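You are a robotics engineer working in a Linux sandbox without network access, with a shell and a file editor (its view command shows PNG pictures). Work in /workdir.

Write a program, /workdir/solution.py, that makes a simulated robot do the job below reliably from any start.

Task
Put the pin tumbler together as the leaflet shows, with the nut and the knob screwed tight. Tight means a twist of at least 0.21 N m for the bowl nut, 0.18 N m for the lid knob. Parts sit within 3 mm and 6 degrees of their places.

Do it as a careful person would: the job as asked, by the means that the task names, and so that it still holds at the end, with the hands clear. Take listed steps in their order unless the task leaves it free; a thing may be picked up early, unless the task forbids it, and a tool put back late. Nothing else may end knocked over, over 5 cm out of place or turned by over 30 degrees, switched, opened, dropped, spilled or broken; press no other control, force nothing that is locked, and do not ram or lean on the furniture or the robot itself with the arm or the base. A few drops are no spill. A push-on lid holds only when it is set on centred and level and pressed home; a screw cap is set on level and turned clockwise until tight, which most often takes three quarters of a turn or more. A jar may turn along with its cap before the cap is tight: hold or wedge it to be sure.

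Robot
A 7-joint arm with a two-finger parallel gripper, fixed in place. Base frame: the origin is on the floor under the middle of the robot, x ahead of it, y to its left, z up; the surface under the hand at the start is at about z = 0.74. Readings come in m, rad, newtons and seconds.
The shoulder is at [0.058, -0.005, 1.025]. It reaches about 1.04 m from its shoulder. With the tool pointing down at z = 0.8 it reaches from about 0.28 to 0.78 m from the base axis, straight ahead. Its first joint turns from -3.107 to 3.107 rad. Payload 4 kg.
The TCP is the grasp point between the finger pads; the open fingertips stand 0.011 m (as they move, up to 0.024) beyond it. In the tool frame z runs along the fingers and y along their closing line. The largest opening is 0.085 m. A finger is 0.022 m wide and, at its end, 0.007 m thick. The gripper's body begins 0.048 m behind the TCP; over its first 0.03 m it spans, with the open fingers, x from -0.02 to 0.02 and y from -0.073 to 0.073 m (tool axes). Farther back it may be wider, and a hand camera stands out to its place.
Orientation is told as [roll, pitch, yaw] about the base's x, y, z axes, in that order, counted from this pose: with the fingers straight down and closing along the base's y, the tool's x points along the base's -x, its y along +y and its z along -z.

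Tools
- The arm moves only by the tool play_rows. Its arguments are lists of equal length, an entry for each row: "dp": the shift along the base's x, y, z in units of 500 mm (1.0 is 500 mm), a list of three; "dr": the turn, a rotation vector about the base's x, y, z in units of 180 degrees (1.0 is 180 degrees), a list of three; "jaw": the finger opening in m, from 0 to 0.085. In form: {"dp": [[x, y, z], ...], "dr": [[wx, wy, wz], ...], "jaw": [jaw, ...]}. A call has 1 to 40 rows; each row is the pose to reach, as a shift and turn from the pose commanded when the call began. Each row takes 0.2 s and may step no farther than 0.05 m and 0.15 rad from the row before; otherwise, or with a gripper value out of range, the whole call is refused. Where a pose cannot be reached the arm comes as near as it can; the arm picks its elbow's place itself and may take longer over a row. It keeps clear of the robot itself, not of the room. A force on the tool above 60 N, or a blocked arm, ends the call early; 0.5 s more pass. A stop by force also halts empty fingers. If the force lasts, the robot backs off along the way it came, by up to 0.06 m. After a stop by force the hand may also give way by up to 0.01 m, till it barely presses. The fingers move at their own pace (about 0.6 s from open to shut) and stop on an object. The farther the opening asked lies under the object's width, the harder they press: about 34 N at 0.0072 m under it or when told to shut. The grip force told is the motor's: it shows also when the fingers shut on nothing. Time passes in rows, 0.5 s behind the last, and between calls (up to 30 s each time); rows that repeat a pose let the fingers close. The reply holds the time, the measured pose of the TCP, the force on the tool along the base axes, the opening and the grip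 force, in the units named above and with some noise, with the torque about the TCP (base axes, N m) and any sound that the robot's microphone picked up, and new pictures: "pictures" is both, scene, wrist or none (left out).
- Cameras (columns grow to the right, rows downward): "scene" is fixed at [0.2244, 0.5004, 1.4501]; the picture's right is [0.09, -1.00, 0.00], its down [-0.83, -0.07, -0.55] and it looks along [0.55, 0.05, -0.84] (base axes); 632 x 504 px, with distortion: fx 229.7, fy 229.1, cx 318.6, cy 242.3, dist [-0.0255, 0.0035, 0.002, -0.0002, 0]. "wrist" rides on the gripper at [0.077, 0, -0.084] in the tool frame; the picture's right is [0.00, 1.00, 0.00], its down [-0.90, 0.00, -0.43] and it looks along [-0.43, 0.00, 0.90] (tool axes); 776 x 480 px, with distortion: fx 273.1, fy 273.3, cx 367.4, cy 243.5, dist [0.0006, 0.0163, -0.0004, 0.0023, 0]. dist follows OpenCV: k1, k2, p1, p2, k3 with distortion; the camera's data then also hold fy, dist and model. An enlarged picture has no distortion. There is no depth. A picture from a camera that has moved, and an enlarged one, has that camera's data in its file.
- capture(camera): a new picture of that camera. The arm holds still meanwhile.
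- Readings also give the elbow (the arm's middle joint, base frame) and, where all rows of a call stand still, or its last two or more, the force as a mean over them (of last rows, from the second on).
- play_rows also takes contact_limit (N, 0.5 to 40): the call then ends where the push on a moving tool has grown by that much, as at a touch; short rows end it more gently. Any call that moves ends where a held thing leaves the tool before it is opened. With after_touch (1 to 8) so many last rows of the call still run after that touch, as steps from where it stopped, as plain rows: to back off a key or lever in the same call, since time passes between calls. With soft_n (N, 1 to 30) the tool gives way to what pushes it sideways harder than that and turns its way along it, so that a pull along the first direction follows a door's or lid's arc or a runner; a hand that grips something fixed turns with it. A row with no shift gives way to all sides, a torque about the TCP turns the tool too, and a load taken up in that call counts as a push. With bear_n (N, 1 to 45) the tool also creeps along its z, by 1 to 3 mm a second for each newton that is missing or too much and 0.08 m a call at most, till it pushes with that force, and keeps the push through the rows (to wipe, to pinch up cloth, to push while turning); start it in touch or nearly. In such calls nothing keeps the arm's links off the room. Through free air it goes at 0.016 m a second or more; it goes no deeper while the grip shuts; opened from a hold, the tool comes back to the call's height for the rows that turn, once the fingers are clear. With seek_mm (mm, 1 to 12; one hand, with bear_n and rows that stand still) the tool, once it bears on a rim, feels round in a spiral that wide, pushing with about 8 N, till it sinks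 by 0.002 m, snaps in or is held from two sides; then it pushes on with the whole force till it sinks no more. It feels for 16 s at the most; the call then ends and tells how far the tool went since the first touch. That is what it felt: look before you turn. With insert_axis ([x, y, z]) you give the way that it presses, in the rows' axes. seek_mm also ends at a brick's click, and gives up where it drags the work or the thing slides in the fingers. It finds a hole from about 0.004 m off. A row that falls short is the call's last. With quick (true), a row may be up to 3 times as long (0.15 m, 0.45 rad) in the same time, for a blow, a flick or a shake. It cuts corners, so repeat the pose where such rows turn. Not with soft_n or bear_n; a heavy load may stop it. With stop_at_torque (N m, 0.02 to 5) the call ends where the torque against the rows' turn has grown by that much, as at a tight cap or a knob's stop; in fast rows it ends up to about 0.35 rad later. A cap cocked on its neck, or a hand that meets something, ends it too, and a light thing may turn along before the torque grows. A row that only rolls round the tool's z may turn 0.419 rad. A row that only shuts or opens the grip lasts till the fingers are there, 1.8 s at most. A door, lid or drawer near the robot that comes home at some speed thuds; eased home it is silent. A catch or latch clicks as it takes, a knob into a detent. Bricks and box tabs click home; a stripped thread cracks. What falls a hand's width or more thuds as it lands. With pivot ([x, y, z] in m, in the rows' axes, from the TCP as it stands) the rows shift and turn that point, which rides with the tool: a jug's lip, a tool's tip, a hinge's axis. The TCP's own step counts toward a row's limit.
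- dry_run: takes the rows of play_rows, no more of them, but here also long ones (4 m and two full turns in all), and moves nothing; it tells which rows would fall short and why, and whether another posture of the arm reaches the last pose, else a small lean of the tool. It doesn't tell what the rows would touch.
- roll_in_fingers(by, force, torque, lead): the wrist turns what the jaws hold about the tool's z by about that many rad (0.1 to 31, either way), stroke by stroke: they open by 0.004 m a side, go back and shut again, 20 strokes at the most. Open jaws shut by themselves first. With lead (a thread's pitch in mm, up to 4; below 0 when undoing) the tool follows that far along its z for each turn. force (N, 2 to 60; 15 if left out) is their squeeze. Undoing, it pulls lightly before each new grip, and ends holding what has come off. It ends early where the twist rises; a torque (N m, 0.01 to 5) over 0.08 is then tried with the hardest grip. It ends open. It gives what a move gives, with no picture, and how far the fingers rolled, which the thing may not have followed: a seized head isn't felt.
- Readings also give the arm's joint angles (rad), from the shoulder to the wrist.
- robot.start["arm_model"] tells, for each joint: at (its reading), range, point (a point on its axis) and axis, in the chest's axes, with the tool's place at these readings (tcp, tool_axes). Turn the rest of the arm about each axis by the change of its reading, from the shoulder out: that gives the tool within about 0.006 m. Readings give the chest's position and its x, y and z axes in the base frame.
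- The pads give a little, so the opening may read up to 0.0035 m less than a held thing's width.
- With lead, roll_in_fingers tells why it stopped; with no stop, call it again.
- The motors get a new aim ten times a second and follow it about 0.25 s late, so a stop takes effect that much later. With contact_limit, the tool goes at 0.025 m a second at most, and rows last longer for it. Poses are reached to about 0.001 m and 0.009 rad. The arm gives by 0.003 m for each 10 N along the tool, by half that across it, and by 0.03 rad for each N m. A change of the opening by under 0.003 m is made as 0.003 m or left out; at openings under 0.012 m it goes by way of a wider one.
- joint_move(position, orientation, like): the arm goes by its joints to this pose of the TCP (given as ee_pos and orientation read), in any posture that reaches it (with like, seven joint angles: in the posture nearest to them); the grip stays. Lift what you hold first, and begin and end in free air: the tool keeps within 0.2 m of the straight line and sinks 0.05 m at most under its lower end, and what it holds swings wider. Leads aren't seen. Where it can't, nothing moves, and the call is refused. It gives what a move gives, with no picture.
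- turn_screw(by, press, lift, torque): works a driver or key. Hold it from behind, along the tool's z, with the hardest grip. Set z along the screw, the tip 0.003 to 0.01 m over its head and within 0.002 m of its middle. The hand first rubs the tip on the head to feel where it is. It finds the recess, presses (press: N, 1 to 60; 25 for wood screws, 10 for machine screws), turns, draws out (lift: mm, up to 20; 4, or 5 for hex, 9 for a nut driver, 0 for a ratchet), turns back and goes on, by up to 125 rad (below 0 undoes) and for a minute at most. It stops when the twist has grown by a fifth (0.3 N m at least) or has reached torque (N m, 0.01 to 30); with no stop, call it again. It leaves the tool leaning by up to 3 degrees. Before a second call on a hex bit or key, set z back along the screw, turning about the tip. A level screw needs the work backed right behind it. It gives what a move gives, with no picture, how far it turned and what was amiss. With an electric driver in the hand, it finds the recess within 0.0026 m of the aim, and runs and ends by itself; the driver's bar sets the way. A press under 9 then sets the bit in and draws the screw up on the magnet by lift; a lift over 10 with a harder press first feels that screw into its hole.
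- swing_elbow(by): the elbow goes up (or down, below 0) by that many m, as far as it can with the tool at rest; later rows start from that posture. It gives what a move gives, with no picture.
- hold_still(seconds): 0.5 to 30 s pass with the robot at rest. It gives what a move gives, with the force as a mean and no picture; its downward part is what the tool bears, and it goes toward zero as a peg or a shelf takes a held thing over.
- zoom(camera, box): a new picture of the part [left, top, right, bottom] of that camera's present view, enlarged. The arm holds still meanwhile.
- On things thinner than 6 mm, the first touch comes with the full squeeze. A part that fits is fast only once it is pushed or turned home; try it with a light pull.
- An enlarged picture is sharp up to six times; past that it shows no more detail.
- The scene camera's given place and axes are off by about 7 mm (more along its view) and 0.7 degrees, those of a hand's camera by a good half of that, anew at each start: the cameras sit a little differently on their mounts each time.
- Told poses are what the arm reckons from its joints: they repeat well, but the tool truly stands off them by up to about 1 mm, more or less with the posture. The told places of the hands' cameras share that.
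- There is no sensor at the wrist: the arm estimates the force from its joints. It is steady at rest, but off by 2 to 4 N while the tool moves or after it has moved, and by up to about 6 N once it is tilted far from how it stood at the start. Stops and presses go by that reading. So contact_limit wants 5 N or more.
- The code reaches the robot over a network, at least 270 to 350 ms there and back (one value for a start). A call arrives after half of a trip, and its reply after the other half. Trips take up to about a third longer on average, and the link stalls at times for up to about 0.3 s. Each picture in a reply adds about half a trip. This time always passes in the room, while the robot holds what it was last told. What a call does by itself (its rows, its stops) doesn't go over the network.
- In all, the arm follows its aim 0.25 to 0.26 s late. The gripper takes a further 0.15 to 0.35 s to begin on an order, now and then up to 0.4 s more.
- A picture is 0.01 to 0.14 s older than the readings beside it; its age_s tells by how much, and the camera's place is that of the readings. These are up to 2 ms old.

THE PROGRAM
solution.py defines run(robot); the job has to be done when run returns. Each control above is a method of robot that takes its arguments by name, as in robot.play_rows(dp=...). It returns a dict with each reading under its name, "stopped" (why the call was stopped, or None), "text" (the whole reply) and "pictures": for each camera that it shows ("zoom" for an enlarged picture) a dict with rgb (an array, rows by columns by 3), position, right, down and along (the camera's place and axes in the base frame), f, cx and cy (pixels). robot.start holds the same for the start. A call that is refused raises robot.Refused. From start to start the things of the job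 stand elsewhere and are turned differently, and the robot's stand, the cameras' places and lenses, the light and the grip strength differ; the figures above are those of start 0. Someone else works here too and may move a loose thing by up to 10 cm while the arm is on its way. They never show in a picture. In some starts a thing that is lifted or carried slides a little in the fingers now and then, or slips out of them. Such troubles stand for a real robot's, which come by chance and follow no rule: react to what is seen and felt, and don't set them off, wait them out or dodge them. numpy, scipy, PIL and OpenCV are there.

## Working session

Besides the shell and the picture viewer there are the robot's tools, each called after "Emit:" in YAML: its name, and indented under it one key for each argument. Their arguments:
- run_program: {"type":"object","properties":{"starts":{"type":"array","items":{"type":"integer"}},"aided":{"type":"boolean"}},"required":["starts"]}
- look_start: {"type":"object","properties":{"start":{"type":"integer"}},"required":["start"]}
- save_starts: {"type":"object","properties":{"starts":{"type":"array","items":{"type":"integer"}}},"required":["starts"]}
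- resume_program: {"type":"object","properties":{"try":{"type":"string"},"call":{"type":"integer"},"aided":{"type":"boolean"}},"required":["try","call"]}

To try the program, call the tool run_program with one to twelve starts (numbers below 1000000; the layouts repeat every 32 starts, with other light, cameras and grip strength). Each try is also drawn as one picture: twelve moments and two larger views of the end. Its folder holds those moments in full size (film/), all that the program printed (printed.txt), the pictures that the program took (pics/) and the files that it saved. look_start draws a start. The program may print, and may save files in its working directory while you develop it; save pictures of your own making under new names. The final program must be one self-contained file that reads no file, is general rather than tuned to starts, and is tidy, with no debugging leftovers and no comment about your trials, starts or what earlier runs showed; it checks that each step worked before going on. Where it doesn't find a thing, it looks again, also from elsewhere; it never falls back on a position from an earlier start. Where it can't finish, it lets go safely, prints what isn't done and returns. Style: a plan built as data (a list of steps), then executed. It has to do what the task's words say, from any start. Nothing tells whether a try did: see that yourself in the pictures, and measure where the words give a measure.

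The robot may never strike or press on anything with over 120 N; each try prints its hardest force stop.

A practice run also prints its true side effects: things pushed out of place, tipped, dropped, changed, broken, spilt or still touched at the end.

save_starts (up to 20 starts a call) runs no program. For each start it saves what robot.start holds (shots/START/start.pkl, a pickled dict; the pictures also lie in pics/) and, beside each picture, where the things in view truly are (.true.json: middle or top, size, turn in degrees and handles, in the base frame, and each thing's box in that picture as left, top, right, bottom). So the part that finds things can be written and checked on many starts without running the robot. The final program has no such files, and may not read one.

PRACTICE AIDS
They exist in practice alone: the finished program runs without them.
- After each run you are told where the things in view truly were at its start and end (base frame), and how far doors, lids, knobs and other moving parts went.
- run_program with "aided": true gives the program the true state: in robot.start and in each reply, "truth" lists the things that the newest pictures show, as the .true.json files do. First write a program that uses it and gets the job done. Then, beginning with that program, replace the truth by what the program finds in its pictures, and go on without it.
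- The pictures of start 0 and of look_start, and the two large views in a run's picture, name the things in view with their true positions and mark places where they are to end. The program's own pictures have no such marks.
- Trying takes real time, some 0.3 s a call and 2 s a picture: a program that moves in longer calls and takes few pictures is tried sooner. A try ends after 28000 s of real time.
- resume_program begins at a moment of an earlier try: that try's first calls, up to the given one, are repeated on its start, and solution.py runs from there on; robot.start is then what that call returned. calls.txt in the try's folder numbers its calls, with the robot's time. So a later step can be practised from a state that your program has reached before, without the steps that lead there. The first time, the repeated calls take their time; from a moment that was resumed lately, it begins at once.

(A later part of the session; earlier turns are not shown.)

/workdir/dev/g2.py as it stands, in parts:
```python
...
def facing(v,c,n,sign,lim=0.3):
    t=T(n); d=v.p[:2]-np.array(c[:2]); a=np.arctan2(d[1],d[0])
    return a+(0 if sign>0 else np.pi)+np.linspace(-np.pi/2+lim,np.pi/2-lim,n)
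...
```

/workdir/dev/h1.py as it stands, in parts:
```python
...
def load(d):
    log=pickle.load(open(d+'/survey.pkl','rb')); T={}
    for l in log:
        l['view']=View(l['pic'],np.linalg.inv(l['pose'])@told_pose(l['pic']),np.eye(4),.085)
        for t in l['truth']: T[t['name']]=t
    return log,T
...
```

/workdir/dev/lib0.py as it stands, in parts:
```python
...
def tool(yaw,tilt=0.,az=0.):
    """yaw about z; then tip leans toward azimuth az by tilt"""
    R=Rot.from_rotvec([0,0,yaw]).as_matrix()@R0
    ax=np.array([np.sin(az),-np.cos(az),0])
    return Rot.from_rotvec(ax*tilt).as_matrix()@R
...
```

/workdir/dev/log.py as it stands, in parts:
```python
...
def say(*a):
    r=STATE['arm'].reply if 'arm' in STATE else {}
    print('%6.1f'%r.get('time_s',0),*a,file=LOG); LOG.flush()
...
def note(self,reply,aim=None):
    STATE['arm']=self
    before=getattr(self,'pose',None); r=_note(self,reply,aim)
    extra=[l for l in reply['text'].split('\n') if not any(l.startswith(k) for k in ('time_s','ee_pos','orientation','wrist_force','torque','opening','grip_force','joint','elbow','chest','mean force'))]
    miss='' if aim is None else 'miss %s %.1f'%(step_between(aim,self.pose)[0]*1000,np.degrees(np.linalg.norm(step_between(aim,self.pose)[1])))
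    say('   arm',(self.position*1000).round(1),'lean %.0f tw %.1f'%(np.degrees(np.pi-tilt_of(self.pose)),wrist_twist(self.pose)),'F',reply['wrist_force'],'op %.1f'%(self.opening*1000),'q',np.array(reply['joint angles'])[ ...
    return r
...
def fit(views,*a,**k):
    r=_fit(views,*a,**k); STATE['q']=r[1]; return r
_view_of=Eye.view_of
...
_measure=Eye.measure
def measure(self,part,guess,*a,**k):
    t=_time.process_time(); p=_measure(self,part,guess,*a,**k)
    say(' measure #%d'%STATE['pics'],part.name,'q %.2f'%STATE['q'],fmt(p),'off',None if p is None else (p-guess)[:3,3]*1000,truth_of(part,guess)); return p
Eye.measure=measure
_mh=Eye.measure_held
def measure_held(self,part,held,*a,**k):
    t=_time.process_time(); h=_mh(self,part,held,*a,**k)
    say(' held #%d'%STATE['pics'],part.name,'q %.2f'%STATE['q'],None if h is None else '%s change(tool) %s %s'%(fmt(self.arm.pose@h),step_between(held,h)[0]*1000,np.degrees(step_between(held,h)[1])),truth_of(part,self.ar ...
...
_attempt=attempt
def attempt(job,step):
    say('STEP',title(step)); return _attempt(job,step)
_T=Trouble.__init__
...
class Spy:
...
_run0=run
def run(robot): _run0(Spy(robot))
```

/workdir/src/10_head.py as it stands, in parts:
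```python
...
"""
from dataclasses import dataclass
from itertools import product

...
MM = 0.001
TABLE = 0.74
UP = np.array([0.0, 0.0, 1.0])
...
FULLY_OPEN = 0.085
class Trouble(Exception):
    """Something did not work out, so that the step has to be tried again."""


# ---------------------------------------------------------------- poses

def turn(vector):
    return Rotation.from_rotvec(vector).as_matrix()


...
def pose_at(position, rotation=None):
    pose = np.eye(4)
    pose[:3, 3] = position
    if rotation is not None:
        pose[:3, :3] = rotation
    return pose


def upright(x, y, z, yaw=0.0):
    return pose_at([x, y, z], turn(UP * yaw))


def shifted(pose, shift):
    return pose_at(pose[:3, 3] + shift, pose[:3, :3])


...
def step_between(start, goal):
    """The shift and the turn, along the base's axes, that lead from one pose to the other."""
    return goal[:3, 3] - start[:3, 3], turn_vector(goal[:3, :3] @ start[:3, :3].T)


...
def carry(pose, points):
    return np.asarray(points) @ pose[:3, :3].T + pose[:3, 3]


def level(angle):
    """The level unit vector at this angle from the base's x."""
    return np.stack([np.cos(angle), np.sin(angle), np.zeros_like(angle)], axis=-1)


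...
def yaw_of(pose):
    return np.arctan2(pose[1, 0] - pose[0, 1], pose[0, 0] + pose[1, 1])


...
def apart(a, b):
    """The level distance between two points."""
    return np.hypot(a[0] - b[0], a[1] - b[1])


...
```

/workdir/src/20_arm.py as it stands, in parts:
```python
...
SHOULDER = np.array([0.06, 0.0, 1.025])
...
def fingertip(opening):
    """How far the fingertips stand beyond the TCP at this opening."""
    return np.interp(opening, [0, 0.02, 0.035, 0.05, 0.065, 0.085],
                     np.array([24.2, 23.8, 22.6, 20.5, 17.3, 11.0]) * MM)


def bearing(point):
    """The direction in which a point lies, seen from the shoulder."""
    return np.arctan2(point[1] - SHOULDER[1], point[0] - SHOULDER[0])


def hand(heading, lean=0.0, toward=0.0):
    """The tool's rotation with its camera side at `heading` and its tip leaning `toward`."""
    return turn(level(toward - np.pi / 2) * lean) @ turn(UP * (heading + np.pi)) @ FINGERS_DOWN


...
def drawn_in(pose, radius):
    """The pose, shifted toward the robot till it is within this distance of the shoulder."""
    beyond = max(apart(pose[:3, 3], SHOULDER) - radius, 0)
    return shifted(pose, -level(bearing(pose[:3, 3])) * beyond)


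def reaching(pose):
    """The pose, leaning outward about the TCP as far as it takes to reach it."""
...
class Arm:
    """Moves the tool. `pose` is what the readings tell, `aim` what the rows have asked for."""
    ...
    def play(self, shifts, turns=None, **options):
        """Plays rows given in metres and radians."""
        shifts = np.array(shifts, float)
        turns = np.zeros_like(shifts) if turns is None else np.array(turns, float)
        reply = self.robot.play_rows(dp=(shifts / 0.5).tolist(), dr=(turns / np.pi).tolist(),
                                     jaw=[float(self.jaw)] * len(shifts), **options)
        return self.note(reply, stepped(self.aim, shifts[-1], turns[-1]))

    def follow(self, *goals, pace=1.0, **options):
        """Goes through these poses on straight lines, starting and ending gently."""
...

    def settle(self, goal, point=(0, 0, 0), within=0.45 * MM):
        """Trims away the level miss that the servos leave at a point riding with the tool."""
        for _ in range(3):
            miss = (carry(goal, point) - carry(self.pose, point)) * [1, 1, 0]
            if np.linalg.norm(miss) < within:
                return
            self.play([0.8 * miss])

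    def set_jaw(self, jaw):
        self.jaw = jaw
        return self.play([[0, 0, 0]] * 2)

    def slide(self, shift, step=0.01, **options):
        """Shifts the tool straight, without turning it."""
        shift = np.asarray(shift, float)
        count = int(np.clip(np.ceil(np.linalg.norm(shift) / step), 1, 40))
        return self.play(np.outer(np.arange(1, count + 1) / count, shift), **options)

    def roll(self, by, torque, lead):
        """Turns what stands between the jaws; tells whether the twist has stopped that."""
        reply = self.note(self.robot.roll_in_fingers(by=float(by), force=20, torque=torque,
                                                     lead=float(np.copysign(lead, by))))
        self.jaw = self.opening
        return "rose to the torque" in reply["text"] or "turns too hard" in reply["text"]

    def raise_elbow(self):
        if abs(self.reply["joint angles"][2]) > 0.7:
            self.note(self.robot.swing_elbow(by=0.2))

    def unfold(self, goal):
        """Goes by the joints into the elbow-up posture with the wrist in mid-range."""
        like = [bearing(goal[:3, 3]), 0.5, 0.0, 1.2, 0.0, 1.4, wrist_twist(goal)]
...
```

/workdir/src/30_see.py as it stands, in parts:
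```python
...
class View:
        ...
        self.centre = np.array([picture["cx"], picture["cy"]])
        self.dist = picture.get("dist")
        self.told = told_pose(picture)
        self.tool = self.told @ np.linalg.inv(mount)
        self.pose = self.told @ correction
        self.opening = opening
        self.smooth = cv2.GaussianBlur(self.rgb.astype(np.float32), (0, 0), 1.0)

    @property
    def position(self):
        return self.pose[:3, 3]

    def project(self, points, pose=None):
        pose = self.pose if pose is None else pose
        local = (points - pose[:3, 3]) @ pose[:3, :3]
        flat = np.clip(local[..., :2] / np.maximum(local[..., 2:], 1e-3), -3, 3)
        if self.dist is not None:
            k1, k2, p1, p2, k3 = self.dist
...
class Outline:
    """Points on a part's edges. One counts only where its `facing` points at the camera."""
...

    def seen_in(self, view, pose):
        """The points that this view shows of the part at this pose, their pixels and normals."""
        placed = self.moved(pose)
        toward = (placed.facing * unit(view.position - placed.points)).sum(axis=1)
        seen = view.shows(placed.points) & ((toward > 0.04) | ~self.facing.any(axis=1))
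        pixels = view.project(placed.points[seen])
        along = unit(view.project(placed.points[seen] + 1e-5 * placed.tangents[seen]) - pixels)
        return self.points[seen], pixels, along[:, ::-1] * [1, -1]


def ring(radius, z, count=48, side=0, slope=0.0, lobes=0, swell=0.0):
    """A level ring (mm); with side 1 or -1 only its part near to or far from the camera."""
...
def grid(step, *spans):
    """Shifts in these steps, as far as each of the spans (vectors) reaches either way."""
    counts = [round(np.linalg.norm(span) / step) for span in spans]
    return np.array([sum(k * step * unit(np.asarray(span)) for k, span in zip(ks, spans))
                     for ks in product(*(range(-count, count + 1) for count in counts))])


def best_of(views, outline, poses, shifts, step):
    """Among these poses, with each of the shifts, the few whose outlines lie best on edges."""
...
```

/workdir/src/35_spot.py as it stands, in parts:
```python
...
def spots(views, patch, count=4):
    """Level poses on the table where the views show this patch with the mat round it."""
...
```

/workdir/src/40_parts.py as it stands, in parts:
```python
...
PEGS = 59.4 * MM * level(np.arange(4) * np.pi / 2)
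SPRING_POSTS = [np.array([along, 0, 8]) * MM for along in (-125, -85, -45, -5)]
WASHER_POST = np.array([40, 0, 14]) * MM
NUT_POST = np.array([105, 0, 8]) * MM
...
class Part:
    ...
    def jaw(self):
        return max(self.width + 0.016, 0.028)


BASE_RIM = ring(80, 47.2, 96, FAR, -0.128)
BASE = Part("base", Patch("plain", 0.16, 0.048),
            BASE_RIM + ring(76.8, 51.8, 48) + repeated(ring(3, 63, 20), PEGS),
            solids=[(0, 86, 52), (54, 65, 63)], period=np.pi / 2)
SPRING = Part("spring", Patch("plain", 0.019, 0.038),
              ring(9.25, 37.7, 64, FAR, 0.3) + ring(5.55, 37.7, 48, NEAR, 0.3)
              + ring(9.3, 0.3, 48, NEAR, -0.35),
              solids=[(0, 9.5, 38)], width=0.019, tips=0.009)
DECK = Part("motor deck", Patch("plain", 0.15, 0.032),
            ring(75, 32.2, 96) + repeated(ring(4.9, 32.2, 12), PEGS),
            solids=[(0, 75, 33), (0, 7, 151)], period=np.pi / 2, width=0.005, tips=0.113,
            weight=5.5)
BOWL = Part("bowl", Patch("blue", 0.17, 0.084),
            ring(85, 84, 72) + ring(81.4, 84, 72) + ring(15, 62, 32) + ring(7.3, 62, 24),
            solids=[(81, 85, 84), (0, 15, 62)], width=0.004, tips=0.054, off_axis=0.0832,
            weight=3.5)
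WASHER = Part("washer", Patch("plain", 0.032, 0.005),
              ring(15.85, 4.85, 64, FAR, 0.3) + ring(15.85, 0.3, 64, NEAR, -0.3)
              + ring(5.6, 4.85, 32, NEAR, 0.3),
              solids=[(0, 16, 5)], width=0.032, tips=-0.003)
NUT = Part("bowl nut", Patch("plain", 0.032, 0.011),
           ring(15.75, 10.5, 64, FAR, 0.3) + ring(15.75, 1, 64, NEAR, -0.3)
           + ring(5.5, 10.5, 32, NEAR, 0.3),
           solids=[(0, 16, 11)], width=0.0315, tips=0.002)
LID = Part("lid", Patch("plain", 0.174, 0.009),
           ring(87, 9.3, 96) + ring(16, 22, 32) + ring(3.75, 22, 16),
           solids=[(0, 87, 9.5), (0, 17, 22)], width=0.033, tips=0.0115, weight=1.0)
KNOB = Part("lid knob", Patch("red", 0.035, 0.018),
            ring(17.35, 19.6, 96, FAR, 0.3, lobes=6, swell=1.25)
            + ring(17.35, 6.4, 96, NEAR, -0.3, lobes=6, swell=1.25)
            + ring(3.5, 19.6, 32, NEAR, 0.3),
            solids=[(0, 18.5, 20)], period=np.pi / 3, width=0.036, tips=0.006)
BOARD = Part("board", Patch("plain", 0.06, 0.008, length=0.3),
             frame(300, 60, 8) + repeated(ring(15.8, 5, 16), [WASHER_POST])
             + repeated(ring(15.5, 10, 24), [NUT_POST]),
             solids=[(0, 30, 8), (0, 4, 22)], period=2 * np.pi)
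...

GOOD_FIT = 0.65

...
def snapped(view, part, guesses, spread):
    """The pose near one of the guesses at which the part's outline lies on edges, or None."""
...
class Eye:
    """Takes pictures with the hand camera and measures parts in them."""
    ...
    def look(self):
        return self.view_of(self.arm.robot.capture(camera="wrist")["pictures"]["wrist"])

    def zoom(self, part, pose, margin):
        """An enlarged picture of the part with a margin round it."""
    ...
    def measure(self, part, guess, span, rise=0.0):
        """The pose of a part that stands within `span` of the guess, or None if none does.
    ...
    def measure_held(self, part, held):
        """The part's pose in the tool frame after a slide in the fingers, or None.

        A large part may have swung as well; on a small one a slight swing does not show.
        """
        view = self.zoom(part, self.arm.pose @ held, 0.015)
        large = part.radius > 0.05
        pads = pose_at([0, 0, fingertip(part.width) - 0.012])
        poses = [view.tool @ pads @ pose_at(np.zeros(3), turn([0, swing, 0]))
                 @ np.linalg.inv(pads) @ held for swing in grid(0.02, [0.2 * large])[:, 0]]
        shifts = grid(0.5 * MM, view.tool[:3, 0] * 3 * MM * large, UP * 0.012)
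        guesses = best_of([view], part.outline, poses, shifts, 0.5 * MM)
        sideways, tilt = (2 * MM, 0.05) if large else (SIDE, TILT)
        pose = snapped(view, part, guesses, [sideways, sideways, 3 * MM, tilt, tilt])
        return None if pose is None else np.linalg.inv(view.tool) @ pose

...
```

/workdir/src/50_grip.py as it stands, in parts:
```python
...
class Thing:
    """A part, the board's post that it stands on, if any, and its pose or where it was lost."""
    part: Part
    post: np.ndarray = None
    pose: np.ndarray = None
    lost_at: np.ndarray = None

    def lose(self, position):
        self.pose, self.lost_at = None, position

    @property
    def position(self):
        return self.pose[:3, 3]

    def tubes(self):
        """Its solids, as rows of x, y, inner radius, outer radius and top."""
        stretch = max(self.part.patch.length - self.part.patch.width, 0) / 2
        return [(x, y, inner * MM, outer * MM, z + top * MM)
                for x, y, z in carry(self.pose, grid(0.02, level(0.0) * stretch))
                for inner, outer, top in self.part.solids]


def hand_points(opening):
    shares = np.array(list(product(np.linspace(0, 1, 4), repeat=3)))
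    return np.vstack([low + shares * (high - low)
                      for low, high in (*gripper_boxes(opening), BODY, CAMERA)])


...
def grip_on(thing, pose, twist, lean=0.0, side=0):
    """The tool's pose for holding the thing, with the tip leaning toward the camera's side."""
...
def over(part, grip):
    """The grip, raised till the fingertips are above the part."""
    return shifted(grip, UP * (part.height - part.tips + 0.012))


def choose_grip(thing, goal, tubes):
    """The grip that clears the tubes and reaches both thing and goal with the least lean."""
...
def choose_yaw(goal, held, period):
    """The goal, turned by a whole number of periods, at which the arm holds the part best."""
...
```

```bash
cd /workdir && python - <<'EOF'
p='src/10_head.py'; s=open(p).read()
s=s.replace("from dataclasses import dataclass\n","from contextlib import suppress\nfrom dataclasses import dataclass, replace\n")
open(p,'w').write(s)

p='src/20_arm.py'; s=open(p).read()
s=s.replace('''    def settle(self, goal, point=(0, 0, 0), within=0.45 * MM):''','''    def settle(self, goal, point=(0, 0, 0), within=0.5 * MM):''')
s=s.replace('''            self.play([0.8 * miss])
''','''            self.slide(0.7 * miss)
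''')
s=s.replace('''        self.jaw = self.opening
        return "rose to the torque" in reply["text"] or "turns too hard" in reply["text"]

    def raise_elbow(self):
        if abs''','''        return "rose to the torque" in reply["text"] or "turns too hard" in reply["text"]

    def unwind(self):
        """Rolls the tool till the last joint is in mid-range, and brings the elbow up."""
        angle = self.reply["joint angles"][6]
        shares = np.linspace(0, 1, int(abs(angle) / 0.25) + 2)[1:]
        self.play(np.zeros((len(shares), 3)), np.outer(shares * angle, self.aim[:3, 2]))
        if abs''')
open(p,'w').write(s)

p='src/30_see.py'; s=open(p).read()
s=s.replace('''    def seen_in(self, view, pose):''','''    def rim(self):
        """Its outermost edges."""
        radial = np.linalg.norm(self.points[:, :2], axis=1)
        outer = radial > 0.9 * radial.max()
        return Outline(self.points[outer], self.tangents[outer], self.facing[outer])

    def seen_in(self, view, pose):''')
open(p,'w').write(s)

p='src/40_parts.py'; s=open(p).read()
s=s.replace('''        return max(self.width + 0.016, 0.028)
''','''        return max(self.width + 0.016, 0.028)

    @property
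    def large(self):
        return self.radius > 0.05

    def fills(self, opening):
        """Whether the shut jaws stand as they do on this part."""
        return max(self.width - 6 * MM, 0.3 * MM) < opening < self.width + 5 * MM

    def rim(self):
        """The part as it shows when others stand on it."""
        return replace(self, outline=self.outline.rim(), period=0.0)
''')
s=s.replace("GOOD_FIT = 0.65","GOOD_FIT = 0.6")
a=s.index("        view = self.zoom(part, self.arm.pose @ held, 0.015)"); b=s.index("        return None if pose is None else np.linalg.inv(view.tool) @ pose")
s=s[:a]+'''        view = self.zoom(part, self.arm.pose @ held, 0.015)
        swings, sideways, tilt, step = (0.3, 4 * MM, 0.05, MM) if part.large else (0, 0, 0, MM / 2)
        pads = pose_at([0, 0, fingertip(part.width) - 0.012])
        poses = [view.tool @ pads @ pose_at(np.zeros(3), turn(swing)) @ np.linalg.inv(pads) @ held
                 for swing in grid(0.02, [0, swings, 0])]
        shifts = grid(step, view.tool[:3, 0] * sideways, UP * 0.015)
        leeway = sideways + 0.3 * MM
        pose = snapped(view, part, best_of([view], part.outline, poses, shifts, step),
                       [leeway, leeway, 3 * MM, tilt, tilt])
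'''+s[b:]
open(p,'w').write(s)

p='src/50_grip.py'; s=open(p).read()
a=s.index('    """A part, the board'); b=s.index("    @property\n    def position")
s=s[:a]+'''    """A part, the board's post that it stands on, if any, and its pose: a guess while lost."""
    part: Part
    post: np.ndarray = None
    pose: np.ndarray = None
    lost: bool = True

'''+s[b:]
open(p,'w').write(s)
EOF
cat > src/60_job.py <<'EOF'
# ---------------------------------------------------------------- the job

def outward(radius, degrees):
    return SHOULDER + radius * level(np.radians(degrees))


SURVEY = [outward(0.55, degrees) for degrees in (8, 38, 68)]
FURTHER_LOOKS = [outward(0.8, 65), outward(0.8, 15), outward(0.55, -22), outward(0.55, 98)]
CAMERA_HEIGHT = 1.14
TRAVEL_RADIUS = 0.65
HEADROOM = 0.02
TORQUE_MARGIN = 0.21
TRIES = 4


@dataclass
class Seat:
    """Where a part belongs, in the frame of the thing that it goes `on`.

    The part is lined up at the height `entry` and comes to rest `thread` above its place,
    which is as far as it is then screwed down, by `lead` (mm) a turn, till it holds `torque`.
    """
    on: str
    place: np.ndarray
    entry: float
    keyed: bool = False
    thread: float = 0.0
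    lead: float = 0.0
    torque: float = 0.0


class Job:
    """Keeps track of the things and does the plan's steps. A step that fails raises Trouble."""

    def __init__(self, robot):
        self.arm = Arm(robot)
        self.eye = Eye(self.arm)
        self.things = {part.name: Thing(part) for part in (BASE, BOARD, DECK, BOWL, LID, KNOB)}
        self.things.update({f"spring {number}": Thing(SPRING, post)
                            for number, post in enumerate(SPRING_POSTS, 1)})
        self.things.update(washer=Thing(WASHER, WASHER_POST), nut=Thing(NUT, NUT_POST))
        self.overview = []
        self.tumbler = []
        self.load = None
        self.held = None

    # ------------------------------------------------------------ moving

    def others(self, thing):
        return [other for other in self.things.values()
                if other is not thing and other.pose is not None]

    def tubes(self, besides):
        return np.array([tube for other in self.others(besides)
                         for tube in other.tubes()]).reshape(-1, 5)

    def load_pose(self):
        return self.arm.pose @ self.held

    def carrying_to(self, pose):
        """The tool's pose that brings the load to this pose."""
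        return pose @ np.linalg.inv(self.held)

    def check_hold(self):
        if self.load and not self.load.part.fills(self.arm.opening):
            thing, self.load = self.load, None
            thing.pose, thing.lost = upright(*self.load_pose()[:2, 3], TABLE), True
            raise Trouble(f"the {thing.part.name} has slipped out of the fingers")

    def go(self, *goals, **options):
        stopped = self.arm.follow(*goals, **options)["stopped"]
        self.check_hold()
        if stopped:
            raise Trouble(f"the arm was held up: {stopped}")

    def hang(self, tool):
        """How far the hand, or what it holds, reaches below the TCP."""
        points = hand_points(0.0)
        if self.load:
            part = self.load.part
            points = np.vstack([points, carry(self.held, ring(part.radius / MM, 0).points)])
        return tool[2, 3] - carry(tool, points)[:, 2].min()

    def travel(self, goal, jaw=FULLY_OPEN):
        """Rises, crosses over all that stands near the way, and stops above the goal.

        The way keeps to the robot's side of the table, in front of the leaflet. Empty fingers
        take the opening `jaw` once they are up.
        """
        start = self.arm.aim
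        route = [start, drawn_in(start, TRAVEL_RADIUS), drawn_in(goal, TRAVEL_RADIUS), goal]
        if apart(start[:3, 3], goal[:3, 3]) < 0.05:
            route = [start, goal]
        track = np.vstack([np.linspace(a[:2, 3], b[:2, 3], 12) for a, b in zip(route, route[1:])])
        x, y, _, outer, top = self.tubes(self.load).T
        gaps = np.hypot(track[:, :1] - x, track[:, 1:] - y).min(axis=0) - outer
        width = 0.14 + (self.load.part.radius + self.load.part.off_axis if self.load else 0)
        floor = top[gaps < width].max(initial=TABLE) + HEADROOM
        route = [reaching(shifted(pose, UP * max(floor + self.hang(pose) - pose[2, 3], 0)))
                 for pose in route]
        if route[0][2, 3] > start[2, 3] + 2 * MM:
            self.go(*[reaching(shifted(start, UP * share * (route[0][2, 3] - start[2, 3])))
                      for share in (0.25, 0.5, 1)], pace=0.8)
        self.arm.jaw = 0.0 if self.load else jaw
        self.go(*route[1:], pace=0.8 if self.load else 1.0)

    def hover(self, goal, jaw=FULLY_OPEN):
        self.travel(goal, jaw)
        if np.linalg.norm(goal[:3, 3] - self.arm.position) > 2 * MM:
            self.go(goal)

    # ------------------------------------------------------------ finding

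    def lookout(self, point):
        """The tool's pose from which the camera looks straight down at this point."""
        rotation = hand(bearing(point), 0.44, bearing(point))
        camera = drawn_in(upright(point[0], point[1], CAMERA_HEIGHT), 0.8)[:3, 3]
        return pose_at(camera - rotation @ self.eye.mount[:3, 3], rotation)

    def look_down_at(self, point):
        self.hover(self.lookout(point))
        return self.eye.look()

    def survey(self):
        self.arm.unfold(self.lookout(SURVEY[0]))
        self.overview = [self.look_down_at(point) for point in SURVEY]

    def guesses(self, thing):
        """Poses at which the thing may stand, the likeliest first, looking round as needed."""
        patch = thing.part.patch
        if thing.pose is None:
            yield from spots(self.overview, patch)
        else:
            yield thing.pose
            if thing.post is not None:
                self.find(self.things["board"])
                yield thing.pose
                thing.post = None
            yield from spots([self.look_down_at(thing.position)], patch)
        for point in FURTHER_LOOKS + SURVEY:
            yield from spots([self.look_down_at(point)], patch)

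    def taken(self, thing, point):
        """Whether another thing is known to stand at this point."""
        return any(apart(point, other.position) < 0.7 * min(thing.part.radius, other.part.radius)
                   and abs(point[2] - other.position[2]) < 3 * MM for other in self.others(thing))

    def find(self, thing):
        part = thing.part
        for guess in self.guesses(thing):
            if self.taken(thing, guess[:3, 3]):
                continue
            self.hover(self.lookout(guess[:3, 3]))
            pose = self.eye.measure(part, guess, min(0.03, part.radius), self.eye.doubt)
            if pose is not None:
                thing.pose, thing.lost = upright(*pose[:2, 3], guess[2, 3], yaw_of(pose)), False
                for rider in self.things.values():
                    if part is BOARD and rider.post is not None:
                        rider.pose, rider.lost = pose @ pose_at(rider.post), False
                return
        raise Trouble(f"the {part.name} is nowhere to be seen")

    def calibrate(self, base):
        self.find(base)
        views = []
        for twist, height in ((0, 0.15), (-2, 0.15), (0, 0.23), (2, 0.15)):
            rotation = hand(bearing(base.position) + twist)
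            self.hover(reaching(pose_at(base.position + UP * height, rotation)))
            views.append(self.eye.zoom(BASE, base.pose, 0.02))
        base.pose = self.eye.calibrate(views, base.pose)
        self.tumbler = [base]
        for view in self.overview:
            view.pose = view.told @ self.eye.correction

    def inspect(self, thing, guess, span, rise=0.0):
        """Measures a thing on the tumbler from where the hand is, or else from other sides."""
        for twist in (None, 0.5, -1.2, 1.5):
            if twist is not None:
                self.hover(reaching(over(thing.part, grip_on(thing, guess, twist))))
            pose = self.eye.measure(thing.part, guess, span, rise)
            if pose is not None:
                return pose
        raise Trouble(f"the {thing.part.name} does not show where it should be")

    def tumbler_shift(self, span):
        """How far the tumbler stands from where it stood, by its top rim; None if not seen."""
        top = [thing for thing in self.tumbler if thing.part.large][-1]
        pose = self.eye.measure(top.part.rim(), top.pose, span)
        return None if pose is None else pose[:3, 3] - top.position

    def find_tumbler(self):
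        base = self.tumbler[0]
        if self.tumbler == [base]:
            return self.find(base)
        self.hover(self.lookout(base.position))
        shift = self.tumbler_shift(0.11)
        if shift is None:
            raise Trouble("the tumbler does not show where it stood")
        if np.linalg.norm(shift) > 2 * MM:
            for thing in self.tumbler:
                thing.pose = shifted(thing.pose, shift)

    # ------------------------------------------------------------ picking up

    def approach(self, thing, goal):
        """Brings the open hand over the thing and gives the grip, as seen from there."""
        for look_first in (thing.lost, True):
            if look_first:
                self.find(thing)
            grip = choose_grip(thing, goal, self.tubes(thing))
            self.hover(over(thing.part, grip), thing.part.jaw)
            pose = self.eye.measure(thing.part, thing.pose, 6 * MM)
            if pose is not None:
                grip, thing.pose = shifted(grip, pose[:3, 3] - thing.position), pose
                break
        return grip

    def close_round(self, part, grip):
        """Lowers the open fingers round the part, feeling for anything in their way."""
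        above = shifted(grip, UP * (self.arm.position[2] - grip[2, 3]))
        if self.arm.follow(above, grip, pace=0.25, contact_limit=12)["stopped"]:
            raise Trouble(f"the fingers do not get round the {part.name}")
        self.arm.settle(grip, within=MM)

    def pick(self, thing, goal):
        part = thing.part
        self.close_round(part, self.approach(thing, goal))
        self.arm.set_jaw(0.0)
        if not part.fills(self.arm.opening):
            self.arm.set_jaw(part.jaw)
            thing.lost = True
            raise Trouble(f"the fingers have missed the {part.name}")
        pose = self.eye.measure(part, thing.pose, 8 * MM if part.large else 4 * MM)
        thing.pose, thing.post = thing.pose if pose is None else pose, None
        self.load, self.held = thing, np.linalg.inv(self.arm.pose) @ thing.pose

    # ------------------------------------------------------------ putting on

    def seat_pose(self, seat, height):
        return self.things[seat.on].pose @ pose_at([*seat.place[:2], height])

    def see_held(self):
        """Measures anew how the load sits in the fingers, and gives its pose."""
        held = self.eye.measure_held(self.load.part, self.held)
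        if held is not None:
            self.held = held
        else:
            self.arm.set_jaw(0.0)
            self.check_hold()
            if self.load.part.large:
                raise Trouble(f"the {self.load.part.name} has swung in the fingers")
        return self.load_pose()

    def line_up(self, goal):
        """Brings the load to the goal and holds it there, whatever it does in the fingers."""
        for _ in range(TRIES):
            shift, twist = step_between(self.see_held(), goal)
            if np.linalg.norm(shift) < 2 * MM and np.linalg.norm(twist) < 0.02:
                return self.arm.settle(self.carrying_to(goal), self.held[:3, 3])
            stages = (shifted(goal, UP * max(-shift[2], 0)), goal)
            self.go(*[reaching(self.carrying_to(stage)) for stage in stages], pace=0.5)
        raise Trouble(f"the {self.load.part.name} does not keep its place in the fingers")

    def bear_down(self, height, push):
        """Lowers the load toward this height and a little past it, till it bears."""
        self.arm.slide(UP * (height - 8 * MM - self.load_pose()[2, 3]), 4 * MM,
                       contact_limit=push + self.load.part.weight)
        self.check_hold()

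    def lower(self, height, push):
        """Lowers the load till it bears; tells whether it has come down to this height."""
        gap = self.load_pose()[2, 3] - height
        for _ in range(TRIES):
            self.bear_down(height, push)
            gap, before = self.see_held()[2, 3] - height, gap
            if gap < -4 * MM:
                raise Trouble(f"nothing bears the {self.load.part.name} at its place")
            if gap < 2.5 * MM or gap > before - 2 * MM:
                break
        return gap < 2.5 * MM

    def thread_on(self, entry, height):
        """Lowers the load over its peg or rod; where it sticks, tries a little to each side."""
        ahead = level(bearing(entry[:3, 3]))
        aside = np.cross(UP, ahead)
        for number, way in enumerate((0 * UP, ahead, -ahead, aside, -aside)):
            self.line_up(shifted(entry, way * 1.3 * MM))
            if self.lower(height, push=6 + number):
                return
            self.arm.slide(UP * (entry[2, 3] - self.load_pose()[2, 3]))
        raise Trouble(f"the {self.load.part.name} does not go down to its place")

    def let_go(self):
        thing, self.load = self.load, None
        thing.pose = upright(*self.load_pose()[:3, 3], yaw_of(self.load_pose()))
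        self.arm.set_jaw(thing.part.jaw)
        self.go(reaching(over(thing.part, self.arm.aim)), pace=0.5)

    def carry_over(self, seat):
        """Brings the load over its seat, and gives the pose at which it is to be lined up."""
        period = self.load.part.period * seat.keyed
        entry = choose_yaw(self.seat_pose(seat, seat.entry), self.held, period)
        self.travel(self.carrying_to(entry))
        return entry

    def put(self, thing, seat):
        self.pick(thing, self.seat_pose(seat, seat.entry))
        entry = self.carry_over(seat)
        if not thing.part.large:
            shift = self.tumbler_shift(5 * MM)
            if shift is None or np.linalg.norm(shift) > 2 * MM:
                self.find_tumbler()
                entry = self.carry_over(seat)
        rest = self.seat_pose(seat, seat.place[2] + seat.thread)[:3, 3]
        self.thread_on(entry, rest[2])
        self.let_go()
        thing.pose = self.inspect(thing, pose_at(rest, thing.pose[:3, :3]), 4 * MM)
        if apart(thing.position, rest) > 2.8 * MM:
            raise Trouble(f"the {thing.part.name} has come to rest beside its place")
        self.tumbler.append(thing)

    # ------------------------------------------------------------ screwing down

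    def screw(self, thing, seat, by):
        """Turns a part on the rod and measures it; tells whether the twist has stopped it."""
        part, grip = thing.part, reaching(grip_on(thing, thing.pose, 0.0))
        if np.linalg.norm(grip[:3, 3] - self.arm.position) > 0.008:
            self.hover(reaching(over(part, grip)), part.jaw)
        self.close_round(part, grip)
        firm = self.arm.roll(by, seat.torque + TORQUE_MARGIN, seat.lead)
        self.arm.set_jaw(part.jaw)
        self.arm.unwind()
        guess = shifted(thing.pose, UP * (self.arm.position[2] - grip[2, 3]))
        height = self.inspect(thing, guess, MM, rise=5 * MM)[2, 3]
        thing.pose = pose_at([*guess[:2, 3], height], guess[:3, :3])
        return firm

    def tighten(self, thing, seat):
        """Screws a part down till it has twice held the torque at its place."""
        home, stops = self.seat_pose(seat, seat.place[2])[2, 3], 0
        for _ in range(10):
            turns = (thing.position[2] - home) / MM / seat.lead
            firm = self.screw(thing, seat, np.clip(2 * np.pi * turns + 4, 4, 30))
            seated = thing.position[2] - home < 1.5 * MM
            stops = stops + 1 if firm and seated else 0
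            if stops == 2:
                return
            if firm and not seated:
                self.screw(thing, seat, -4)
        raise Trouble(f"the {thing.part.name} does not come tight")

    # ------------------------------------------------------------ after trouble

    def put_back(self):
        """Sets the load down where it was taken from or, if the way is barred, where it is."""
        thing = self.load
        with suppress(Trouble):
            self.hover(reaching(over(thing.part, self.carrying_to(thing.pose))))
        if self.load:
            self.bear_down(TABLE, push=8)
            self.let_go()
        thing.lost = True

    def recover(self):
        """Frees the hand and makes sure where the tumbler stands."""
        if self.load:
            self.put_back()
        if self.tumbler:
            self.find_tumbler()

    def stand_clear(self):
        if self.load:
            self.put_back()
        self.hover(self.lookout(SURVEY[0]))


# ---------------------------------------------------------------- the plan

def on_rod(height, **thread):
    return Seat("motor deck", UP * height, entry=0.155, **thread)


NUT_SEAT = on_rod(0.099, thread=8.5 * MM, lead=1.5, torque=0.21)
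KNOB_SEAT = on_rod(0.132, thread=3 * MM, lead=1.0, torque=0.18)

PLAN = [
    (Job.survey,),
    (Job.calibrate, "base"),
    *[(Job.find, name) for name in ("motor deck", "bowl", "lid", "lid knob", "board")],
    *[(Job.put, f"spring {number}", Seat("base", peg + UP * 0.050, entry=0.067))
      for number, peg in enumerate(PEGS, 1)],
    (Job.put, "motor deck", Seat("base", UP * 0.060, entry=0.085, keyed=True)),
    (Job.put, "bowl", on_rod(0.032)),
    (Job.put, "washer", on_rod(0.094)),
    (Job.put, "nut", NUT_SEAT),
    (Job.tighten, "nut", NUT_SEAT),
    (Job.put, "lid", on_rod(0.110)),
    (Job.put, "lid knob", KNOB_SEAT),
    (Job.tighten, "lid knob", KNOB_SEAT),
    (Job.stand_clear,),
]


def title(step):
    return " ".join([step[0].__name__.replace("_", " "), *step[1:2]])


def attempt(job, step):
    """Does a step, trying again after trouble; tells whether it is done."""
    action, *details = step
    for again in range(TRIES + 1):
        try:
            if again and action is not Job.stand_clear:
                job.recover()
            action(job, *[job.things[name] for name in details[:1]], *details[1:])
            return True
        except (Trouble, job.arm.robot.Refused) as trouble:
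            print(f"{title(step)}: {trouble}")
    return False


def run(robot):
    job = Job(robot)
    for number, step in enumerate(PLAN):
        if not attempt(job, step):
            attempt(job, PLAN[-1])
            print("Not done:", ", ".join(map(title, PLAN[number:-1])))
            return
    print("The pin tumbler is put together.")
EOF
cat dev/sim.py; python - <<'EOF'
import pickle
for s in (1,2,4): print(s,pickle.load(open('/workdir/shots/%d/start.pkl'%s,'rb'))['ee_pos'])
EOF
```

```text
# offline check of the grip planner on the known layouts
import glob,sys
exec(open('dev/h1.py').read().split("if __name__")[0].replace('[1-3]*','[1-6]*'))
NAMES={'base':'tumbler base','board':'spring board','motor deck':'motor deck','bowl':'tumbler bowl','lid':'tumbler lid','lid knob':'lid knob'}
for d in DIRS:
    log,T=load(d)
    if 'tumbler bowl' not in T: T['tumbler bowl']=dict(centre=[.52,.80],yaw=0)
    job=Job.__new__(Job)
    job.things={p.name:Thing(p) for p in (BASE,BOARD,DECK,BOWL,LID,KNOB)}
    for n,t in NAMES.items(): job.things[n].pose=upright(*T[t]['centre'][:2],TABLE,np.radians(T[t]['yaw']+(45 if n in('base','motor deck') else 0)))
    b=job.things['board'].pose
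    for n,p,q in [(f'spring {k+1}',SPRING,SPRING_POSTS[k]) for k in range(4)]+[('washer',WASHER,WASHER_POST),('nut',NUT,NUT_POST)]: job.things[n]=Thing(p,q,b@pose_at(q))
    out=[]; t0=time.time()
    for st in PLAN:
        if st[0] is Job.put:
            th,seat=job.things[st[1]],st[2]; rest=job.seat_pose(seat); entry=shifted(rest,UP*(TABLE+seat.entry-rest[2,3]))
            g=choose_grip(th,entry,job.tubes(th)); c=clearance(carry(g,hand_points(th.part.jaw)),job.tubes(th))
            held=np.linalg.inv(g)@th.pose; e=choose_yaw(entry,held,th.part.period*seat.keyed); tool=e@np.linalg.inv(held)
            if st[1] not in('spring 2','spring 3'): out.append('%s L%.0f t%.1f c%.0f>t%.1f b%.0f%s'%(st[1][-4:],np.degrees(np.pi-tilt_of(g)),wrist_twist(g),min(c*1000,99),wrist_twist(tool),np.degrees(wrist_bend(tool)),'' if in_reach(tool) else ' FAR'))
            th.pose=rest; th.post=None
    print(d[9:],'r%.2f'%apart(job.things['base'].position,SHOULDER),' | '.join(out),'%.1fs'%(time.time()-t0))
1 [0.4574, -0.0494, 1.097]
2 [0.5115, 0.0119, 1.0415]
4 [0.5144, -0.0435, 1.0565]
```

```bash
cd /workdir && python - <<'EOF'
p='src/10_head.py'; s=open(p).read()
s=s.replace('''to be tried again."""
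''','''to be tried again."""


class Slipped(Trouble):
    """What the fingers held is gone."""
''')
open(p,'w').write(s)
p='src/60_job.py'; s=open(p).read()
s=s.replace('''raise Trouble(f"the {thing.part.name} has slipped''','''raise Slipped(f"the {thing.part.name} has slipped''')
a=s.index("        self.thread_on(entry, rest[2])\n"); b=s.index("        self.tumbler.append(thing)")
s=s[:a]+'''        try:
            self.thread_on(entry, rest[2])
            self.let_go()
        except Slipped as slip:
            print(f"{slip} over its place")
        pose = self.inspect(thing, upright(*rest, yaw_of(entry)), 4 * MM, rise=4 * MM)
        thing.pose, thing.lost = upright(*pose[:2, 3], rest[2], yaw_of(pose)), False
        if apart(pose[:3, 3], rest) > 2.8 * MM or pose[2, 3] - rest[2] > 2.8 * MM:
            raise Trouble(f"the {thing.part.name} has not come to rest in its place")
'''+s[b:]
s=s.replace('''        thing = self.load
        with suppress(Trouble):
            self.hover(reaching(over(thing.part, self.carrying_to(thing.pose))))
        if self.load:
            self.bear_down(TABLE, push=8)
            self.let_go()
        thing.lost = True
''','''        thing, source = self.load, self.load.pose
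        with suppress(Trouble):
            self.hover(reaching(over(thing.part, self.carrying_to(source))))
        if self.load:
            self.bear_down(TABLE, push=8)
            self.let_go()
            thing.pose, thing.lost = source, True
''')
open(p,'w').write(s)

p='dev/log.py'; s=open(p).read()
s=s.replace("def attempt(job,step):\n    say","def attempt(job,step):\n    STATE['job']=job; say")
s=s.replace("'F',reply['wrist_force'],","'F',reply['wrist_force'],'Tz %.2f'%reply['torque'][2],")
s=s.replace("STATE['q']=r[1]; return r","STATE['q']=r[1]; STATE.setdefault('qs',[]).append(round(r[1],2)) if len(a)<4 else 0; return r")
s=s.replace("t=_time.process_time(); p=_measure(","STATE['qs']=[]; p=_measure(").replace("t=_time.process_time(); h=_mh(","STATE['qs']=[]; h=_mh(")
s=s.replace("part.name,'q %.2f'%STATE['q']","part.name,'q %.2f'%max(STATE['qs'])")
s=s.replace("e[:150]","e[:110]")
s=s.replace("def run(robot): _run0(Spy(robot))","""def run(robot):
    _run0(Spy(robot)); say('END')
    if 'EXTRA' in globals(): EXTRA(robot,STATE['job'])
""")
open(p,'w').write(s)
EOF
cat > dev/extra_knob.py <<'EOF'

def EXTRA(robot,job):
    x=robot.start['ee_pos']; k=job.things['lid knob']
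    if k not in job.tumbler: return
    if abs(x[0]-.4574)<.001:
        for tq in (.15,.2,.25,.3,.35,.42,.5):
            say('UNDO',tq)
            if not job.screw(k,replace(KNOB_SEAT,torque=tq-TORQUE_MARGIN),-1.0): break
    if abs(x[0]-.5115)<.001:
        for tq in (.5,.6,.7,.85,1.0,1.3):
            say('STRIP',tq)
            if not job.screw(k,replace(KNOB_SEAT,torque=tq-TORQUE_MARGIN),3.0): break
EOF
cat src/*.py dev/log.py dev/extra_knob.py > solution.py; python -c "
import ast,sys; ast.parse(open('solution.py').read())"; python -m pyflakes <(cat src/*.py) 2>&1 | head; awk 'length>100{print FILENAME": "FNR}' src/*.py
```

```text
python3.13: No module named pyflakes
```

Emit:
run_program:
  starts: [1,2,12,14]
  aided: true

```text
start 1: the program ran to its end; ended at 2444 s after 440 calls; force stops 0; side effects: none; picture: runs/015_start1/film.png
truly, at the start (base frame, m): coil spring middle [0.458, 0.219, 0.767], turned -49.0 degrees; coil spring middle [0.484, 0.188, 0.767], turned -49.0 degrees; coil spring middle [0.511, 0.158, 0.767], turned -49.0 degrees; coil spring middle [0.537, 0.128, 0.767], turned -49.0 degrees; motor deck middle [0.238, 0.517, 0.815], turned -24.0 degrees; tumbler bowl middle [0.316, 0.743, 0.782], turned -131.0 degrees; thick washer middle [0.566, 0.094, 0.756], turned -49.0 degrees; tumbler lid middle [0.689, 0.359, 0.751], turned -62.0 degrees; bowl nut middle [0.609, 0.045, 0.753], turned -49.0 degrees; lid knob middle [0.593, 0.183, 0.75], turned -115.0 degrees; spring board middle [0.54, 0.124, 0.749], turned -49.0 degrees
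truly, at the end (base frame, m): coil spring middle [0.414, 0.445, 0.809], turned 45.0 degrees; motor deck middle [0.474, 0.446, 0.875], turned -44.0 degrees; tumbler bowl middle [0.474, 0.446, 0.874], turned 152.0 degrees; thick washer middle [0.474, 0.446, 0.896], turned 27.0 degrees; tumbler lid middle [0.474, 0.446, 0.921], turned -43.0 degrees; bowl nut middle [0.474, 0.446, 0.904], turned 8.0 degrees; lid knob middle [0.474, 0.446, 0.942], turned -59.0 degrees; tumbler base middle [0.474, 0.446, 0.771], turned -45.0 degrees; leaflet middle [0.695, 0.669, 0.873], turned -45.0 degrees; spring board middle [0.54, 0.124, 0.749], turned -49.0 degrees
tighten nut: the bowl nut does not come tight
tighten nut: the bowl nut does not come tight
The pin tumbler is put together.

start 2: the program ran to its end; ended at 824 s after 279 calls; force stops 0; side effects: none; picture: runs/015_start2/film.png
truly, at the start (base frame, m): coil spring middle [0.41, 0.18, 0.767], turned -42.0 degrees; coil spring middle [0.44, 0.153, 0.767], turned -42.0 degrees; coil spring middle [0.47, 0.127, 0.767], turned -42.0 degrees; coil spring middle [0.5, 0.1, 0.767], turned -42.0 degrees; motor deck middle [0.203, 0.481, 0.815], turned -155.0 degrees; tumbler bowl middle [0.303, 0.705, 0.782], turned 124.0 degrees; thick washer middle [0.534, 0.07, 0.756], turned -42.0 degrees; tumbler lid middle [0.687, 0.217, 0.751], turned -175.0 degrees; bowl nut middle [0.582, 0.027, 0.753], turned -42.0 degrees; lid knob middle [0.827, 0.065, 0.75], turned -79.0 degrees; spring board middle [0.504, 0.097, 0.749], turned -42.0 degrees
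truly, at the end (base frame, m): coil spring middle [0.414, 0.376, 0.809], turned 44.0 degrees; motor deck middle [0.474, 0.375, 0.875], turned 134.0 degrees; tumbler bowl middle [0.473, 0.375, 0.874], turned 110.0 degrees; thick washer middle [0.474, 0.376, 0.896], turned 24.0 degrees; tumbler lid middle [0.474, 0.375, 0.921], turned -150.0 degrees; bowl nut middle [0.474, 0.375, 0.904], turned 13.0 degrees; lid knob middle [0.474, 0.375, 0.942], turned -104.0 degrees; tumbler base middle [0.474, 0.375, 0.771], turned -45.0 degrees; leaflet middle [0.7, 0.572, 0.873], turned -48.0 degrees; spring board middle [0.504, 0.097, 0.749], turned -42.0 degrees
The pin tumbler is put together.

start 12: the program ran to its end; ended at 1341 s after 785 calls; force stops 0; side effects: none; picture: runs/015_start12/film.png
truly, at the start (base frame, m): coil spring middle [0.52, 0.239, 0.767], turned -39.0 degrees; coil spring middle [0.551, 0.213, 0.767], turned -39.0 degrees; coil spring middle [0.582, 0.188, 0.767], turned -39.0 degrees; coil spring middle [0.613, 0.163, 0.767], turned -39.0 degrees; motor deck middle [0.311, 0.469, 0.815], turned 121.0 degrees; tumbler bowl middle [0.486, 0.62, 0.782], turned -86.0 degrees; thick washer middle [0.648, 0.135, 0.756], turned -39.0 degrees; tumbler lid middle [0.833, 0.276, 0.751], turned -52.0 degrees; bowl nut middle [0.699, 0.094, 0.753], turned -39.0 degrees; lid knob middle [0.843, 0.069, 0.75], turned 0.0 degrees; tumbler base middle [0.615, 0.375, 0.771], turned -45.0 degrees; spring board middle [0.617, 0.16, 0.749], turned -39.0 degrees
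truly, at the end (base frame, m): coil spring middle [0.675, 0.375, 0.809], turned 34.0 degrees; coil spring middle [0.615, 0.435, 0.809], turned 40.0 degrees; coil spring middle [0.584, 0.393, 0.8], turned -58.0 degrees; coil spring middle [0.555, 0.375, 0.809], turned 24.0 degrees; motor deck middle [0.311, 0.469, 0.815], turned 121.0 degrees; tumbler bowl middle [0.486, 0.62, 0.782], turned -86.0 degrees; thick washer middle [0.648, 0.135, 0.756], turned -39.0 degrees; tumbler lid middle [0.833, 0.276, 0.751], turned -52.0 degrees; bowl nut middle [0.699, 0.094, 0.753], turned -39.0 degrees; lid knob middle [0.843, 0.069, 0.75], turned 0.0 degrees; spring board middle [0.617, 0.16, 0.749], turned -39.0 degrees; tumbler base middle [0.615, 0.375, 0.771], turned -45.0 degrees
put spring 3: the spring has slipped out of the fingers
put spring 3: the spring does not go down to its place
put spring 3: the spring does not go down to its place
put spring 3: the spring does not show where it should be
put spring 4: the spring is nowhere to be seen
put spring 4: the spring is nowhere to be seen
put spring 4: the spring is nowhere to be seen
put spring 4: the spring is nowhere to be seen
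put spring 4: the spring is nowhere to be seen
Not done: put spring 4, put motor deck, put bowl, put washer, put nut, tighten nut, put lid, put lid knob, tighten lid knob

start 14: the program ran to its end; ended at 763 s after 281 calls; force stops 0; side effects: none; picture: runs/015_start14/film.png
truly, at the start (base frame, m): coil spring middle [0.57, 0.127, 0.767], turned -41.0 degrees; coil spring middle [0.6, 0.101, 0.767], turned -41.0 degrees; coil spring middle [0.63, 0.074, 0.767], turned -41.0 degrees; coil spring middle [0.66, 0.048, 0.767], turned -41.0 degrees; motor deck middle [0.285, 0.401, 0.815], turned -5.0 degrees; tumbler bowl middle [0.457, 0.573, 0.782], turned -134.0 degrees; thick washer middle [0.694, 0.018, 0.756], turned -41.0 degrees; tumbler lid middle [0.743, 0.218, 0.751], turned -47.0 degrees; bowl nut middle [0.743, -0.025, 0.753], turned -41.0 degrees; lid knob middle [0.876, 0.119, 0.75], turned -141.0 degrees
truly, at the end (base frame, m): coil spring middle [0.58, 0.28, 0.809], turned 25.0 degrees; motor deck middle [0.58, 0.34, 0.875], turned -44.0 degrees; tumbler bowl middle [0.58, 0.339, 0.874], turned -162.0 degrees; thick washer middle [0.58, 0.34, 0.896], turned 18.0 degrees; tumbler lid middle [0.58, 0.339, 0.921], turned -29.0 degrees; bowl nut middle [0.58, 0.34, 0.904], turned 7.0 degrees; lid knob middle [0.58, 0.34, 0.942], turned -169.0 degrees; spring board middle [0.664, 0.045, 0.749], turned -41.0 degrees; tumbler base middle [0.58, 0.34, 0.771], turned -45.0 degrees
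put lid knob: the lid knob has not come to rest in its place
The pin tumbler is put together.
```

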